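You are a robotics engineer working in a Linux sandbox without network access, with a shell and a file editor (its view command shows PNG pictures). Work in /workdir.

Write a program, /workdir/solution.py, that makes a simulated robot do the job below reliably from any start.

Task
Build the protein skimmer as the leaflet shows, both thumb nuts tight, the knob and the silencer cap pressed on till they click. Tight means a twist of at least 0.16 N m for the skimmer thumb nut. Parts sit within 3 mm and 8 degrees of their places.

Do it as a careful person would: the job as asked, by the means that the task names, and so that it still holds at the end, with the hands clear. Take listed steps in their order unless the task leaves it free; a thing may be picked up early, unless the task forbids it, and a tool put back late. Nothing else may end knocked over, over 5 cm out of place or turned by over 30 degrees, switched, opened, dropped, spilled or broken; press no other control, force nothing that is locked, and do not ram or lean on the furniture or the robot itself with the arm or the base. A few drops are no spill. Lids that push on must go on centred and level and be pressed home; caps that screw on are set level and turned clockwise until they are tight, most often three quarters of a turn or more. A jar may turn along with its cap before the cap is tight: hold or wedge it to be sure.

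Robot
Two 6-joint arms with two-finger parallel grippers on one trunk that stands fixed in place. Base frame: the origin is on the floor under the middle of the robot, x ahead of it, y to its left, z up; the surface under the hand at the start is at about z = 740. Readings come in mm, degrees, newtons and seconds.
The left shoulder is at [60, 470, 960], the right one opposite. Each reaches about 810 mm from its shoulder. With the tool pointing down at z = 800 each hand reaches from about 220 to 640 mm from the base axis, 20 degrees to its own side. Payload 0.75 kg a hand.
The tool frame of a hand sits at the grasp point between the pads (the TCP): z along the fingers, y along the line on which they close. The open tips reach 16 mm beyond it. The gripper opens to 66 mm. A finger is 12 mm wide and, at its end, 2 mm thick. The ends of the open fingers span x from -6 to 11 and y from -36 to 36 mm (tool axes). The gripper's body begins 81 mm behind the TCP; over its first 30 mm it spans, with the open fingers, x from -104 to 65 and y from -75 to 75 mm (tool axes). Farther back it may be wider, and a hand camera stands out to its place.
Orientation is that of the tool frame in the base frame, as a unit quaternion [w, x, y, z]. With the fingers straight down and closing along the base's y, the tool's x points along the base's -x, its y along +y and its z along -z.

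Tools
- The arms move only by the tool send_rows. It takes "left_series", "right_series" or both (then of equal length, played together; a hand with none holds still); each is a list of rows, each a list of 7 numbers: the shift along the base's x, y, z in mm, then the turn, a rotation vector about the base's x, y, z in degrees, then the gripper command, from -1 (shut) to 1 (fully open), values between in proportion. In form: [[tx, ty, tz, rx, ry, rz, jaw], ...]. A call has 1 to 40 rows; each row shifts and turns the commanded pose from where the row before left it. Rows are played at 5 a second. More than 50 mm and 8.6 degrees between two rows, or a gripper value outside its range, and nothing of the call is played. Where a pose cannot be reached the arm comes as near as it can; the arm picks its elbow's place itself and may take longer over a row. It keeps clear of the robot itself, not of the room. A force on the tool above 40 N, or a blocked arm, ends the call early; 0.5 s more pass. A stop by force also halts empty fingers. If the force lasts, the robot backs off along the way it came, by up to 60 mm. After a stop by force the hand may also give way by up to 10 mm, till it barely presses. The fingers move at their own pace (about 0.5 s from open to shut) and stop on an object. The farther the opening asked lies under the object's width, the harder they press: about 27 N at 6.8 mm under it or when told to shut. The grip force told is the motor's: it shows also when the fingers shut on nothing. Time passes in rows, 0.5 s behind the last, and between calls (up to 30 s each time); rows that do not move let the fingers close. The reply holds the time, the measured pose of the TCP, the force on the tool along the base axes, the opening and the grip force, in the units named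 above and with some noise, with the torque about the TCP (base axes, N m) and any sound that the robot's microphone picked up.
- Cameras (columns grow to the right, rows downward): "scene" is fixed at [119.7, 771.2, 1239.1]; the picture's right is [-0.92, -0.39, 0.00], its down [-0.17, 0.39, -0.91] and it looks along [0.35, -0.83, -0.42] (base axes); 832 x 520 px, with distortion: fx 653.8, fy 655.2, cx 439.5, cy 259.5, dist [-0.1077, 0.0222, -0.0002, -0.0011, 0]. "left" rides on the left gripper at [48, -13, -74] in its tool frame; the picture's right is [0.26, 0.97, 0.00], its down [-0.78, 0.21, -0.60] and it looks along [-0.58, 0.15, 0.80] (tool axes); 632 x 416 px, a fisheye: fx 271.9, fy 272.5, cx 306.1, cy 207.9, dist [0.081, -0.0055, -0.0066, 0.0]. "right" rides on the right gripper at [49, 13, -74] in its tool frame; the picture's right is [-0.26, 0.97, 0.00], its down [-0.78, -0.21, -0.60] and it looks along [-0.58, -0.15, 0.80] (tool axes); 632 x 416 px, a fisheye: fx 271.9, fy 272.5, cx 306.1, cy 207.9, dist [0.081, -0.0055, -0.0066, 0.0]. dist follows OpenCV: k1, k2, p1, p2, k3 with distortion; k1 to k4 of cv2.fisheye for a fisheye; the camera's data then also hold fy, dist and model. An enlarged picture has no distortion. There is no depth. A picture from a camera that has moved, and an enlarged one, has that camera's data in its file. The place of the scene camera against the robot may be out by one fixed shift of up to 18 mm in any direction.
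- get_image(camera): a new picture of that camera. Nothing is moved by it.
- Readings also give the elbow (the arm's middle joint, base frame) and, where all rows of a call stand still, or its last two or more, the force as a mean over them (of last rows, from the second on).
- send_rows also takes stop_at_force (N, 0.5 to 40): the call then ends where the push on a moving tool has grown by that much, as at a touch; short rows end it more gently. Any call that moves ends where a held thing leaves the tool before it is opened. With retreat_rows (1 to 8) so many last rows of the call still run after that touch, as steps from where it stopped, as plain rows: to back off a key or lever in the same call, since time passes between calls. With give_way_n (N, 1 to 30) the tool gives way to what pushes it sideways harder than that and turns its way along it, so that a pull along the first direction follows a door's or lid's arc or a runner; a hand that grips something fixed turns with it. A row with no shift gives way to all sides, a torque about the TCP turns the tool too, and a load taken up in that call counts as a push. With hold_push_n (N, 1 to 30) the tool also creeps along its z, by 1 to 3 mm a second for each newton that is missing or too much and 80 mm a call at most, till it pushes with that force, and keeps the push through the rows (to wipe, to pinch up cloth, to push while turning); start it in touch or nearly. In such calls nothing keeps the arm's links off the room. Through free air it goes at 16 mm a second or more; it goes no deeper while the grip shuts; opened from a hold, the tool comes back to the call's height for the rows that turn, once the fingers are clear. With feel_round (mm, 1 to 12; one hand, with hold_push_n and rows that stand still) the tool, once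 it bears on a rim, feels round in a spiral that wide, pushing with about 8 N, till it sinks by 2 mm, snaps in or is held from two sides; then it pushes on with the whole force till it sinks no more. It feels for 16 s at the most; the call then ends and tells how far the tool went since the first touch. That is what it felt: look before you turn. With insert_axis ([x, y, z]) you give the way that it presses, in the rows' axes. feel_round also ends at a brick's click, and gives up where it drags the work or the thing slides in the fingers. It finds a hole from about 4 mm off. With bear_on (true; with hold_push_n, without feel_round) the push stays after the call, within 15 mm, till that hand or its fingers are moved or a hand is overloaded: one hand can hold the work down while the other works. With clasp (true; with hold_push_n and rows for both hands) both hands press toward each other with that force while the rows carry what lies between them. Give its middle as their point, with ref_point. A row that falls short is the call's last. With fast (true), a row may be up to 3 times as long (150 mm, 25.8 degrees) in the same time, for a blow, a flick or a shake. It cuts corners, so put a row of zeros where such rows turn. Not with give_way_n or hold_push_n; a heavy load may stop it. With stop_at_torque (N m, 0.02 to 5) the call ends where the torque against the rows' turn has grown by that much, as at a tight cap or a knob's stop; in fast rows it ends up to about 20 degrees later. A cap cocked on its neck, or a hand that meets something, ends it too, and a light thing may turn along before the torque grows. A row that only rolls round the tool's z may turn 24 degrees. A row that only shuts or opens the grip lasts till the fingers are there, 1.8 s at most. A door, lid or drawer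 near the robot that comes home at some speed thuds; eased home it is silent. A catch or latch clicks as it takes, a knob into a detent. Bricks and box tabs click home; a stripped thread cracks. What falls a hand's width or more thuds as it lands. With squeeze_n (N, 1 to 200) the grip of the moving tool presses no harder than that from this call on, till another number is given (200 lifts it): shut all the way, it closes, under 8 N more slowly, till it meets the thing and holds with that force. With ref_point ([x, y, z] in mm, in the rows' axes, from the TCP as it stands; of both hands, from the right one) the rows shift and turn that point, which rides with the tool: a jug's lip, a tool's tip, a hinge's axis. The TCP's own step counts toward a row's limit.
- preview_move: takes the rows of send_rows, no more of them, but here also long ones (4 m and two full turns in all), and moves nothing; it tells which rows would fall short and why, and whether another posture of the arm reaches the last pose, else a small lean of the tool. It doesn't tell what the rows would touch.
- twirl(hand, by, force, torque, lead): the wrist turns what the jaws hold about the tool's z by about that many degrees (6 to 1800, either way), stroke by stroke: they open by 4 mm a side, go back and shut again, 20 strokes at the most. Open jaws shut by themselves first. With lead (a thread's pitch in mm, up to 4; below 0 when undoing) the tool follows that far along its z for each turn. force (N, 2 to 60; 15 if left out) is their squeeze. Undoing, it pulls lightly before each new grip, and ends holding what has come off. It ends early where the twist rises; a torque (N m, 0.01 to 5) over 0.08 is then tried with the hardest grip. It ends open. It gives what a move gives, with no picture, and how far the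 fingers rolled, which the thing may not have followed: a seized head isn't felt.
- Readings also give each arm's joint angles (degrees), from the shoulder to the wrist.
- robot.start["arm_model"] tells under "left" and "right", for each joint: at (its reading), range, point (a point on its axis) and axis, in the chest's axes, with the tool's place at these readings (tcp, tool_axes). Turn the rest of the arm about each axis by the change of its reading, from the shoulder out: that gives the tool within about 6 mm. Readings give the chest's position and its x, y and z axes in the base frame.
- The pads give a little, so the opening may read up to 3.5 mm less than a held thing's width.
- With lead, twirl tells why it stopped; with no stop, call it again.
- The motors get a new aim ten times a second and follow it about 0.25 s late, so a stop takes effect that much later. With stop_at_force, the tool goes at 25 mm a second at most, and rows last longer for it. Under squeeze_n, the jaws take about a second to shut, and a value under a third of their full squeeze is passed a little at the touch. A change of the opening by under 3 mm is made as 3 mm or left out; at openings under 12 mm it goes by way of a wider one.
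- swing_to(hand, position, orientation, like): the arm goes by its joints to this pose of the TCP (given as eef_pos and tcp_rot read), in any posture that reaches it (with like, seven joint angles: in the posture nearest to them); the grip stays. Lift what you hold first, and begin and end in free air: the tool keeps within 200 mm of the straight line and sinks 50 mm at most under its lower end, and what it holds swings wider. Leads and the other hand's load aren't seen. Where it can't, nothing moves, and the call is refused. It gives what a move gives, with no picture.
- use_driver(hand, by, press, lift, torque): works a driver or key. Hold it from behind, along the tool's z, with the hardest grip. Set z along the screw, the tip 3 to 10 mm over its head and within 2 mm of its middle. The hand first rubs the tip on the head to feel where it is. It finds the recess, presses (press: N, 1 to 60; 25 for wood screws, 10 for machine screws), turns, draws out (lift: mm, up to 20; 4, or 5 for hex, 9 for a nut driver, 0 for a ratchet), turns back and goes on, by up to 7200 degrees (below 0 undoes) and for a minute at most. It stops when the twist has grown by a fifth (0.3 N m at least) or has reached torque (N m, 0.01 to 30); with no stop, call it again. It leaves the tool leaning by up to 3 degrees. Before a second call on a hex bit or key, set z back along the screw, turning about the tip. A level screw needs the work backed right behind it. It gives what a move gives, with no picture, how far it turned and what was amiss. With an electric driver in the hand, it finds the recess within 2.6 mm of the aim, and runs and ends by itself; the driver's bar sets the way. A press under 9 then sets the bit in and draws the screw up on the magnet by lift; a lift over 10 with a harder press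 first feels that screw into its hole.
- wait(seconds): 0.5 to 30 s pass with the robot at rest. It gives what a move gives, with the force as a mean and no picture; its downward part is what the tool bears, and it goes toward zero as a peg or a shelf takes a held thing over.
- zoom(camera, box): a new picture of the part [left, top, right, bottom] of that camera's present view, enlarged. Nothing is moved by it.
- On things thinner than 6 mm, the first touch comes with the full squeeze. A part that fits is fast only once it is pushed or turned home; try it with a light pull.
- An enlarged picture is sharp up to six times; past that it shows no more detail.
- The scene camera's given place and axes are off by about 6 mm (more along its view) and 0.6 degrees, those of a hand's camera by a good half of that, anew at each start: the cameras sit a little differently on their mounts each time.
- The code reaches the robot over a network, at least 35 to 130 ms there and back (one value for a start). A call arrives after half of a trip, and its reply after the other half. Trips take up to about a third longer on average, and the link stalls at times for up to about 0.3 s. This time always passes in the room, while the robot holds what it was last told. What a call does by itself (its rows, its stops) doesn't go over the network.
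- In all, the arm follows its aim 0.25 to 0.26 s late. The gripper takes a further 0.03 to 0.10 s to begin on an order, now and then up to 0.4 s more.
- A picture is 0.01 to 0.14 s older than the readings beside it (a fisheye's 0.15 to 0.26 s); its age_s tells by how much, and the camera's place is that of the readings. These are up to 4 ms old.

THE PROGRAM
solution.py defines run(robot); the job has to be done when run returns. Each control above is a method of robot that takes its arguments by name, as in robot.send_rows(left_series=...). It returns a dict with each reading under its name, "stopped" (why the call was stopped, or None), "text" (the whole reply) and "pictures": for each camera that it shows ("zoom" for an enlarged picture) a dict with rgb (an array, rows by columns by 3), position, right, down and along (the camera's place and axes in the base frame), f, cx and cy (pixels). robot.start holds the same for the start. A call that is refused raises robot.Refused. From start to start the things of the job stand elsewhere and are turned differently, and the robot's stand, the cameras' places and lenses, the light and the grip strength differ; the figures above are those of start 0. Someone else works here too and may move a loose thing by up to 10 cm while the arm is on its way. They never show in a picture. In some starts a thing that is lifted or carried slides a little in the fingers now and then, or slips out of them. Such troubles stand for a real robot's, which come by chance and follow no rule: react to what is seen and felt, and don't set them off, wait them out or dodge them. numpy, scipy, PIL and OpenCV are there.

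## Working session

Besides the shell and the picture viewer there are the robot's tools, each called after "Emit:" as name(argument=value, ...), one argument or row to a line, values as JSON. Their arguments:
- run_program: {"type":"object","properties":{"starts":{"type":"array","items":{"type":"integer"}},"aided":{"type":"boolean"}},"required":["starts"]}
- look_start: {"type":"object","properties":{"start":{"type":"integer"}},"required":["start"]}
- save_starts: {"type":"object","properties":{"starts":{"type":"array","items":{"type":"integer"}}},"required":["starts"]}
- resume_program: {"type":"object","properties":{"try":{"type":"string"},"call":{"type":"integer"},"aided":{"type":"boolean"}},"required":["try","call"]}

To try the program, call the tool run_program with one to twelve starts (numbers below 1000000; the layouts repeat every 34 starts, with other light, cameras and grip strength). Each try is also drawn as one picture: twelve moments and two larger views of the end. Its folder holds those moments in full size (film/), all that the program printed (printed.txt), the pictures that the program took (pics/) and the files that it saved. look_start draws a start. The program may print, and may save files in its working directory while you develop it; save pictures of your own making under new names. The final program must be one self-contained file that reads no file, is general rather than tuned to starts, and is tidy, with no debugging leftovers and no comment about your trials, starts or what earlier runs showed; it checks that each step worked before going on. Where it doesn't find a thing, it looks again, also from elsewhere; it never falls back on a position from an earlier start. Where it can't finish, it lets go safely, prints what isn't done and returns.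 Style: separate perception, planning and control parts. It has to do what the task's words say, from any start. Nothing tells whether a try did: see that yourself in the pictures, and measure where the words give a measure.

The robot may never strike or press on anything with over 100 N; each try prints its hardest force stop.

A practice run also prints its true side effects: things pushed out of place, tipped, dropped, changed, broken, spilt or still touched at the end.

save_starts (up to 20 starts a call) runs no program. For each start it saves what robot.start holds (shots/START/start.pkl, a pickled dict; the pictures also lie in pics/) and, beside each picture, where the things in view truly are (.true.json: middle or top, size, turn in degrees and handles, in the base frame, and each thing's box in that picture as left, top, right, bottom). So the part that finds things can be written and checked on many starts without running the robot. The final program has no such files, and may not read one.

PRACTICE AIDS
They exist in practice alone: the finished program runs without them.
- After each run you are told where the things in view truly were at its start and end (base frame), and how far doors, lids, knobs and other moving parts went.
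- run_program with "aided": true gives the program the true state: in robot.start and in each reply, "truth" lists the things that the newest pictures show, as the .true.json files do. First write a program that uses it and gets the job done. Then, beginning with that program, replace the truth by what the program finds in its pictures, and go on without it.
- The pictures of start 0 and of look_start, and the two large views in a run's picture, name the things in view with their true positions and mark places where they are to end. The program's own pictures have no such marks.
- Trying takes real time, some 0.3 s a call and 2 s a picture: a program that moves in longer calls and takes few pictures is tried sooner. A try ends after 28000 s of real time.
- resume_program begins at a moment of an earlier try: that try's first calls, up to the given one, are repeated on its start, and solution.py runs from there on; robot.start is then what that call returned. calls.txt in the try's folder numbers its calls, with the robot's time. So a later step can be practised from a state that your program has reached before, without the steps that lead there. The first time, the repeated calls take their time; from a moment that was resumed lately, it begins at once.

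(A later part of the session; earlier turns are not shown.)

Emit:
run_program(
  starts=[34,35,36,37,38,39,40,41],
)

```text
start 34: the program ran to its end; ended at 454 s after 307 calls; force stops 0; side effects: none; picture: runs/049_start34/film.png
truly, at the start (base frame, mm): skimmer base middle [492.0, -105.0, 812.0], turned -7.0 degrees; large seal middle [345.0, 172.0, 759.0], turned -68.0 degrees; skimmer pump middle [518.0, 64.0, 768.0], turned -173.0 degrees; bubble plate middle [331.0, -136.0, 746.0], turned -123.0 degrees; body tube middle [400.0, 340.0, 795.0], turned 173.0 degrees; cone plate middle [554.0, 265.0, 765.0], turned -27.0 degrees; outlet pipe middle [648.0, -250.0, 823.0], turned -93.0 degrees; air pipe middle [646.0, -300.0, 820.0], turned -93.0 degrees; air silencer middle [535.0, -296.0, 758.0], turned -121.0 degrees; silencer foam middle [534.0, -372.0, 756.0], turned -167.0 degrees; neck tube middle [427.0, -430.0, 772.0], turned -23.0 degrees; small seal middle [376.0, 98.0, 759.0], turned -68.0 degrees; collection cup middle [356.0, -437.0, 770.0], turned 93.0 degrees; cup lid middle [434.0, -343.0, 753.0], turned 103.0 degrees; skimmer thumb nut middle [451.0, 13.0, 748.0], turned -155.0 degrees; skimmer thumb nut middle [295.0, -250.0, 748.0], turned -5.0 degrees
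truly, at the end (base frame, mm): skimmer base middle [492.0, -105.0, 812.0], turned -7.0 degrees; large seal middle [345.0, 172.0, 759.0], turned -68.0 degrees; skimmer pump middle [518.0, 64.0, 768.0], turned -173.0 degrees; bubble plate middle [331.0, -136.0, 746.0], turned -123.0 degrees; body tube middle [467.0, 421.0, 795.0], turned -170.0 degrees; cone plate middle [554.0, 265.0, 765.0], turned -27.0 degrees; outlet pipe middle [648.0, -250.0, 823.0], turned -93.0 degrees; air pipe middle [646.0, -300.0, 820.0], turned -93.0 degrees; air silencer middle [535.0, -296.0, 758.0], turned -121.0 degrees; silencer foam middle [465.0, -401.0, 756.0], turned -111.0 degrees; neck tube middle [427.0, -430.0, 772.0], turned -23.0 degrees; small seal middle [376.0, 98.0, 759.0], turned -68.0 degrees; collection cup middle [388.0, -239.0, 770.0], turned 112.0 degrees; cup lid middle [434.0, -343.0, 753.0], turned 103.0 degrees; skimmer thumb nut middle [451.0, 13.0, 748.0], turned -155.0 degrees; skimmer thumb nut middle [295.0, -250.0, 748.0], turned -5.0 degrees
test; looking again
test; looking again
test; looking again
test; looking again
test; looking again

start 35: the program ran to its end; ended at 619 s after 390 calls; force stops 0; side effects: none; picture: runs/049_start35/film.png
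truly, at the start (base frame, mm): skimmer base middle [538.0, 33.0, 812.0], turned 89.0 degrees; large seal middle [343.0, 234.0, 759.0], turned -98.0 degrees; skimmer pump middle [427.0, 19.0, 768.0], turned -123.0 degrees; bubble plate middle [466.0, 225.0, 746.0], turned 18.0 degrees; body tube middle [493.0, 356.0, 795.0], turned 18.0 degrees; cone plate middle [646.0, 242.0, 765.0], turned 177.0 degrees; outlet pipe middle [479.0, -130.0, 823.0], turned -84.0 degrees; air pipe middle [484.0, -180.0, 820.0], turned -84.0 degrees; air silencer middle [627.0, -241.0, 758.0], turned 152.0 degrees; silencer foam middle [365.0, -65.0, 756.0], turned -29.0 degrees; neck tube middle [315.0, -149.0, 772.0], turned -115.0 degrees; small seal middle [332.0, 154.0, 759.0], turned -98.0 degrees; collection cup middle [372.0, -363.0, 770.0], turned -115.0 degrees; cup lid middle [376.0, -235.0, 753.0], turned -63.0 degrees; skimmer thumb nut middle [427.0, 105.0, 748.0], turned -161.0 degrees; skimmer thumb nut middle [321.0, -40.0, 748.0], turned 97.0 degrees
truly, at the end (base frame, mm): skimmer base middle [538.0, 33.0, 812.0], turned 89.0 degrees; large seal middle [343.0, 234.0, 759.0], turned -98.0 degrees; skimmer pump middle [408.0, -339.0, 768.0], turned 93.0 degrees; bubble plate middle [466.0, 225.0, 746.0], turned 18.0 degrees; body tube middle [493.0, 356.0, 795.0], turned 18.0 degrees; cone plate middle [646.0, 242.0, 765.0], turned 177.0 degrees; outlet pipe middle [483.0, -129.0, 823.0], turned -86.0 degrees; air pipe middle [487.0, -179.0, 820.0], turned -86.0 degrees; air silencer middle [627.0, -241.0, 758.0], turned 152.0 degrees; silencer foam middle [365.0, -65.0, 756.0], turned -29.0 degrees; neck tube middle [427.0, -127.0, 758.0], turned -95.0 degrees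; small seal middle [332.0, 154.0, 759.0], turned -98.0 degrees; collection cup middle [488.0, -437.0, 770.0], turned -132.0 degrees; cup lid middle [376.0, -235.0, 753.0], turned -63.0 degrees; skimmer thumb nut middle [427.0, 105.0, 748.0], turned -161.0 degrees; skimmer thumb nut middle [321.0, -40.0, 748.0], turned 97.0 degrees
test; looking again
test; looking again
test; looking again
test; looking again
the neck tube is not between the fingers; looking again
no hand could get at the neck tube; looking again
no hand could get at the neck tube; looking again
no hand could get at the neck tube; looking again
no hand could get at the neck tube; looking again
test; looking again

start 36: the program ran to its end; ended at 435 s after 300 calls; force stops 0; side effects: none; picture: runs/049_start36/film.png
truly, at the start (base frame, mm): skimmer base middle [423.0, 88.0, 812.0], turned 178.0 degrees; large seal middle [319.0, 308.0, 759.0], turned -77.0 degrees; skimmer pump middle [622.0, 27.0, 768.0], turned 52.0 degrees; bubble plate middle [466.0, 322.0, 746.0], turned 40.0 degrees; body tube middle [624.0, 325.0, 795.0], turned 111.0 degrees; cone plate middle [587.0, 172.0, 765.0], turned -86.0 degrees; outlet pipe middle [581.0, -107.0, 823.0], turned -91.0 degrees; air pipe middle [581.0, -157.0, 820.0], turned -91.0 degrees; air silencer middle [618.0, -306.0, 758.0], turned -5.0 degrees; silencer foam middle [440.0, -79.0, 756.0], turned -165.0 degrees; neck tube middle [489.0, -98.0, 772.0], turned 68.0 degrees; small seal middle [337.0, 229.0, 759.0], turned -77.0 degrees; collection cup middle [495.0, -332.0, 770.0], turned 146.0 degrees; cup lid middle [308.0, -137.0, 753.0], turned 81.0 degrees; skimmer thumb nut middle [542.0, -36.0, 748.0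], turned -125.0 degrees; skimmer thumb nut middle [429.0, -214.0, 748.0], turned 154.0 degrees
truly, at the end (base frame, mm): skimmer base middle [423.0, 88.0, 812.0], turned 178.0 degrees; large seal middle [319.0, 308.0, 759.0], turned -77.0 degrees; skimmer pump middle [295.0, -39.0, 768.0], turned -72.0 degrees; bubble plate middle [466.0, 322.0, 746.0], turned 40.0 degrees; body tube middle [624.0, 325.0, 795.0], turned 111.0 degrees; cone plate middle [587.0, 172.0, 765.0], turned -86.0 degrees; outlet pipe middle [581.0, -107.0, 823.0], turned -91.0 degrees; air pipe middle [581.0, -157.0, 820.0], turned -91.0 degrees; air silencer middle [618.0, -306.0, 758.0], turned -5.0 degrees; silencer foam middle [440.0, -79.0, 756.0], turned -165.0 degrees; neck tube middle [476.0, 416.0, 772.0], turned 45.0 degrees; small seal middle [337.0, 229.0, 759.0], turned -77.0 degrees; collection cup middle [459.0, -368.0, 770.0], turned 143.0 degrees; cup lid middle [308.0, -137.0, 753.0], turned 81.0 degrees; skimmer thumb nut middle [532.0, -425.0, 748.0], turned 15.0 degrees; skimmer thumb nut middle [475.0, -122.0, 748.0], turned -42.0 degrees
test; looking again
test; looking again
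test; looking again
test; looking again
test; looking again

start 37: the program ran to its end; ended at 639 s after 432 calls; force stops 0; side effects: none; picture: runs/049_start37/film.png
truly, at the start (base frame, mm): skimmer base middle [405.0, 3.0, 812.0], turned -170.0 degrees; large seal middle [278.0, 281.0, 759.0], turned -80.0 degrees; skimmer pump middle [330.0, -129.0, 768.0], turned -18.0 degrees; bubble plate middle [416.0, 174.0, 746.0], turned 84.0 degrees; body tube middle [558.0, 72.0, 795.0], turned 22.0 degrees; cone plate middle [585.0, 306.0, 765.0], turned 169.0 degrees; outlet pipe middle [556.0, -178.0, 823.0], turned -96.0 degrees; air pipe middle [550.0, -228.0, 820.0], turned -96.0 degrees; air silencer middle [461.0, -208.0, 758.0], turned 146.0 degrees; silencer foam middle [487.0, -105.0, 756.0], turned 20.0 degrees; neck tube middle [632.0, -297.0, 772.0], turned -82.0 degrees; small seal middle [292.0, 203.0, 759.0], turned -80.0 degrees; collection cup middle [392.0, -288.0, 770.0], turned -70.0 degrees; cup lid middle [301.0, -297.0, 753.0], turned -97.0 degrees; skimmer thumb nut middle [474.0, 114.0, 748.0], turned 1.0 degrees; skimmer thumb nut middle [408.0, -137.0, 748.0], turned -145.0 degrees
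truly, at the end (base frame, mm): skimmer base middle [405.0, 3.0, 812.0], turned -170.0 degrees; large seal middle [278.0, 281.0, 759.0], turned -80.0 degrees; skimmer pump middle [330.0, -129.0, 768.0], turned -18.0 degrees; bubble plate middle [416.0, 174.0, 746.0], turned 84.0 degrees; body tube middle [447.0, 419.0, 795.0], turned -43.0 degrees; cone plate middle [585.0, 306.0, 765.0], turned 169.0 degrees; outlet pipe middle [556.0, -178.0, 823.0], turned -96.0 degrees; air pipe middle [550.0, -228.0, 820.0], turned -96.0 degrees; air silencer middle [476.0, -436.0, 758.0], turned 135.0 degrees; silencer foam middle [487.0, -105.0, 756.0], turned 20.0 degrees; neck tube middle [632.0, -297.0, 772.0], turned -82.0 degrees; small seal middle [292.0, 203.0, 759.0], turned -80.0 degrees; collection cup middle [392.0, -288.0, 770.0], turned -70.0 degrees; cup lid middle [301.0, -297.0, 753.0], turned -97.0 degrees; skimmer thumb nut middle [474.0, 114.0, 748.0], turned 1.0 degrees; skimmer thumb nut middle [408.0, -137.0, 748.0], turned -145.0 degrees
test; looking again
test; looking again
test; looking again
the silencer does not stand where it was set down; looking again
test; looking again
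the silencer does not stand where it was set down; looking again
the silencer does not stand where it was set down; looking again
test; looking again

start 38: the program ran to its end; ended at 681 s after 416 calls; force stops 0; side effects: none; picture: runs/049_start38/film.png
truly, at the start (base frame, mm): skimmer base middle [593.0, 61.0, 812.0], turned 92.0 degrees; large seal middle [323.0, 344.0, 759.0], turned -97.0 degrees; skimmer pump middle [504.0, 401.0, 768.0], turned 90.0 degrees; bubble plate middle [416.0, 470.0, 746.0], turned -135.0 degrees; body tube middle [418.0, 144.0, 795.0], turned 92.0 degrees; cone plate middle [554.0, 273.0, 765.0], turned 15.0 degrees; outlet pipe middle [574.0, -106.0, 823.0], turned -116.0 degrees; air pipe middle [552.0, -150.0, 820.0], turned -116.0 degrees; air silencer middle [333.0, -314.0, 758.0], turned -175.0 degrees; silencer foam middle [402.0, 50.0, 756.0], turned 96.0 degrees; neck tube middle [337.0, -44.0, 772.0], turned 142.0 degrees; small seal middle [312.0, 265.0, 759.0], turned -97.0 degrees; collection cup middle [432.0, -242.0, 770.0], turned -98.0 degrees; cup lid middle [315.0, -237.0, 753.0], turned -51.0 degrees; skimmer thumb nut middle [398.0, 363.0, 748.0], turned 2.0 degrees; skimmer thumb nut middle [305.0, 189.0, 748.0], turned -110.0 degrees
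truly, at the end (base frame, mm): skimmer base middle [593.0, 61.0, 812.0], turned 92.0 degrees; large seal middle [323.0, 344.0, 759.0], turned -97.0 degrees; skimmer pump middle [504.0, 401.0, 768.0], turned 90.0 degrees; bubble plate middle [416.0, 470.0, 746.0], turned -135.0 degrees; body tube middle [418.0, 144.0, 795.0], turned 92.0 degrees; cone plate middle [554.0, 273.0, 765.0], turned 15.0 degrees; outlet pipe middle [574.0, -106.0, 823.0], turned -116.0 degrees; air pipe middle [552.0, -150.0, 820.0], turned -116.0 degrees; air silencer middle [333.0, -314.0, 758.0], turned -175.0 degrees; silencer foam middle [406.0, -140.0, 756.0], turned 38.0 degrees; neck tube middle [307.0, -136.0, 754.0], turned -174.0 degrees; small seal middle [312.0, 265.0, 759.0], turned -97.0 degrees; collection cup middle [465.0, -478.0, 770.0], turned -173.0 degrees; cup lid middle [315.0, -237.0, 753.0], turned -51.0 degrees; skimmer thumb nut middle [398.0, 363.0, 748.0], turned 2.0 degrees; skimmer thumb nut middle [305.0, 189.0, 748.0], turned -110.0 degrees
test; looking again
no hand could get at the neck tube; looking again
no hand could get at the neck tube; looking again
no hand could get at the neck tube; looking again
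no hand could get at the neck tube; looking again
no hand could get at the neck tube; looking again
test; looking again
test; looking again
test; looking again
the foam is not where it was; looking again
test; looking again

start 39: the program ran to its end; ended at 466 s after 326 calls; force stops 0; side effects: none; picture: runs/049_start39/film.png
truly, at the start (base frame, mm): skimmer base middle [538.0, 32.0, 812.0], turned -93.0 degrees; large seal middle [412.0, 278.0, 759.0], turned -89.0 degrees; skimmer pump middle [532.0, 178.0, 768.0], turned -118.0 degrees; bubble plate middle [481.0, 431.0, 746.0], turned -10.0 degrees; body tube middle [420.0, 112.0, 795.0], turned 75.0 degrees; cone plate middle [631.0, 346.0, 765.0], turned -10.0 degrees; outlet pipe middle [587.0, -134.0, 823.0], turned -100.0 degrees; air pipe middle [578.0, -184.0, 820.0], turned -100.0 degrees; air silencer middle [646.0, -326.0, 758.0], turned 107.0 degrees; silencer foam middle [474.0, -193.0, 756.0], turned -157.0 degrees; neck tube middle [468.0, -133.0, 772.0], turned 157.0 degrees; small seal middle [413.0, 198.0, 759.0], turned -89.0 degrees; collection cup middle [434.0, -381.0, 770.0], turned 142.0 degrees; cup lid middle [344.0, -136.0, 753.0], turned 168.0 degrees; skimmer thumb nut middle [340.0, 205.0, 748.0], turned -122.0 degrees; skimmer thumb nut middle [381.0, 20.0, 748.0], turned -65.0 degrees
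truly, at the end (base frame, mm): 
test; looking again
test; looking again
the right arm cannot reach there; looking again
still toppled; looking again
test; looking again
test; looking again
test; looking again

start 40: the program ran to its end; ended at 534 s after 362 calls; force stops 0; side effects: none; picture: runs/049_start40/film.png
truly, at the start (base frame, mm): skimmer base middle [372.0, -61.0, 812.0], turned -68.0 degrees; large seal middle [354.0, 299.0, 759.0], turned -96.0 degrees; skimmer pump middle [317.0, 420.0, 768.0], turned -59.0 degrees; bubble plate middle [525.0, 90.0, 746.0], turned -126.0 degrees; body tube middle [490.0, 464.0, 795.0], turned 129.0 degrees; cone plate middle [497.0, 286.0, 765.0], turned -1.0 degrees; outlet pipe middle [576.0, -150.0, 823.0], turned -94.0 degrees; air pipe middle [573.0, -200.0, 820.0], turned -94.0 degrees; air silencer middle [306.0, -300.0, 758.0], turned 125.0 degrees; silencer foam middle [319.0, -203.0, 756.0], turned 174.0 degrees; neck tube middle [498.0, -85.0, 772.0], turned -25.0 degrees; small seal middle [345.0, 220.0, 759.0], turned -96.0 degrees; collection cup middle [676.0, -315.0, 770.0], turned -58.0 degrees; cup lid middle [396.0, -238.0, 753.0], turned 63.0 degrees; skimmer thumb nut middle [587.0, 14.0, 748.0], turned 19.0 degrees; skimmer thumb nut middle [324.0, 88.0, 748.0], turned 56.0 degrees
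truly, at the end (base frame, mm): skimmer base middle [372.0, -61.0, 812.0], turned -68.0 degrees; large seal middle [354.0, 299.0, 759.0], turned -96.0 degrees; skimmer pump middle [406.0, 117.0, 768.0], turned -90.0 degrees; bubble plate middle [525.0, 90.0, 746.0], turned -126.0 degrees; body tube middle [490.0, 464.0, 795.0], turned 129.0 degrees; cone plate middle [497.0, 286.0, 765.0], turned -1.0 degrees; outlet pipe middle [576.0, -150.0, 823.0], turned -94.0 degrees; air pipe middle [573.0, -200.0, 820.0], turned -94.0 degrees; air silencer middle [544.0, -363.0, 758.0], turned -125.0 degrees; silencer foam middle [319.0, -203.0, 756.0], turned 174.0 degrees; neck tube middle [498.0, -85.0, 772.0], turned -25.0 degrees; small seal middle [345.0, 220.0, 759.0], turned -96.0 degrees; collection cup middle [441.0, -481.0, 770.0], turned 119.0 degrees; cup lid middle [396.0, -238.0, 753.0], turned 63.0 degrees; skimmer thumb nut middle [587.0, 14.0, 748.0], turned 19.0 degrees; skimmer thumb nut middle [324.0, 88.0, 748.0], turned 56.0 degrees
test; looking again
test; looking again
test; looking again
test; looking again
test; looking again
still toppled; looking again
the silencer cap is not seen in the fingers; looking again

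start 41: the program ran to its end; ended at 543 s after 372 calls; force stops 0; side effects: none; picture: runs/049_start41/film.png
truly, at the start (base frame, mm): skimmer base middle [451.0, 8.0, 812.0], turned -97.0 degrees; large seal middle [325.0, 286.0, 759.0], turned -88.0 degrees; skimmer pump middle [410.0, 181.0, 768.0], turned 5.0 degrees; bubble plate middle [331.0, 86.0, 746.0], turned 104.0 degrees; body tube middle [443.0, 426.0, 795.0], turned 170.0 degrees; cone plate middle [549.0, 246.0, 765.0], turned 117.0 degrees; outlet pipe middle [594.0, -172.0, 823.0], turned -97.0 degrees; air pipe middle [588.0, -222.0, 820.0], turned -97.0 degrees; air silencer middle [656.0, -123.0, 758.0], turned -104.0 degrees; silencer foam middle [314.0, -184.0, 756.0], turned -159.0 degrees; neck tube middle [572.0, -53.0, 772.0], turned 89.0 degrees; small seal middle [327.0, 207.0, 759.0], turned -88.0 degrees; collection cup middle [526.0, -409.0, 770.0], turned 95.0 degrees; cup lid middle [585.0, 44.0, 753.0], turned -107.0 degrees; skimmer thumb nut middle [347.0, -23.0, 748.0], turned -11.0 degrees; skimmer thumb nut middle [453.0, -287.0, 748.0], turned -24.0 degrees
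truly, at the end (base frame, mm): 
test; looking again
test; looking again
the collection cup does not stand where it was set down; looking again
the collection cup is not seen in the fingers; looking again
test; looking again
test; looking again
test; looking again
```

```bash
cd /workdir; ls runs | tail -10; wc -l src/*.py
```

```text
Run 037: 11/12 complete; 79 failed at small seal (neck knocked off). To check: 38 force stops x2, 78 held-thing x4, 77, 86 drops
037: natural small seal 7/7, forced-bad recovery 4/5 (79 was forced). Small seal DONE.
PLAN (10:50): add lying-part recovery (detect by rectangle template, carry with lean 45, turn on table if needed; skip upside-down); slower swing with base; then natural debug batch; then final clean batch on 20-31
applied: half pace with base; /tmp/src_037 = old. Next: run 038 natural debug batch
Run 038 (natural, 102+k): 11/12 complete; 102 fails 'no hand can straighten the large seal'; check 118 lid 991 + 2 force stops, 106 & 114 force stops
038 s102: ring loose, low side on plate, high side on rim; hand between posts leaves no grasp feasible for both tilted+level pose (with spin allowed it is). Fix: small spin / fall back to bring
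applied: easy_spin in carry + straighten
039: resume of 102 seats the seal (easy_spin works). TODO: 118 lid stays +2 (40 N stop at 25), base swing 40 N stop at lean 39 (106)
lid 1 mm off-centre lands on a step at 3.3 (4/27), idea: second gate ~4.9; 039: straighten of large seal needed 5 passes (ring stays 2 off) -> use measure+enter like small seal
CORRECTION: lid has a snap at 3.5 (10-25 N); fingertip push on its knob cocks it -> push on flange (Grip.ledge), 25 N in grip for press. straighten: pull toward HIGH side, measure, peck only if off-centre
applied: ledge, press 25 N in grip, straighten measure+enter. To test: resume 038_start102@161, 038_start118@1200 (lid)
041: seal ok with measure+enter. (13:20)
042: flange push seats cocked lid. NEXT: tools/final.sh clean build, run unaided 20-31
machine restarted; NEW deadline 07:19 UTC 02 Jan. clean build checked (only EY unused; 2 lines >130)
043 = clean build, unaided 20-31 (src copy exp/src_043)
Run 043 (clean, unaided, 20-31): 8/12. 24: skimmer tipped after air pipe ('left arm finds no free way'); 25: no hand could get at first nut (471,239); 27: 'base is not seen' then 'hand met something'; 29: program did not end by itself at call 88 (110 s). Only layouts 32, 33 are still new
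043 s24: base overhung the table's near edge, air pipe push tipped it (table estimate? drift?). s29 ended during survey, maybe OOM (12 at once)
048_start130
048_start131
049_start34
049_start35
049_start36
049_start37
049_start38
049_start39
049_start40
049_start41
   184 src/a_geom.py
   164 src/b_shape.py
   170 src/c_parts.py
   274 src/d_edges.py
   134 src/e_world.py
   204 src/f_eyes.py
   166 src/f_find.py
   186 src/g_arm.py
   427 src/h_plan.py
   445 src/j_work.py
   399 src/k_job.py
  2753 total
```

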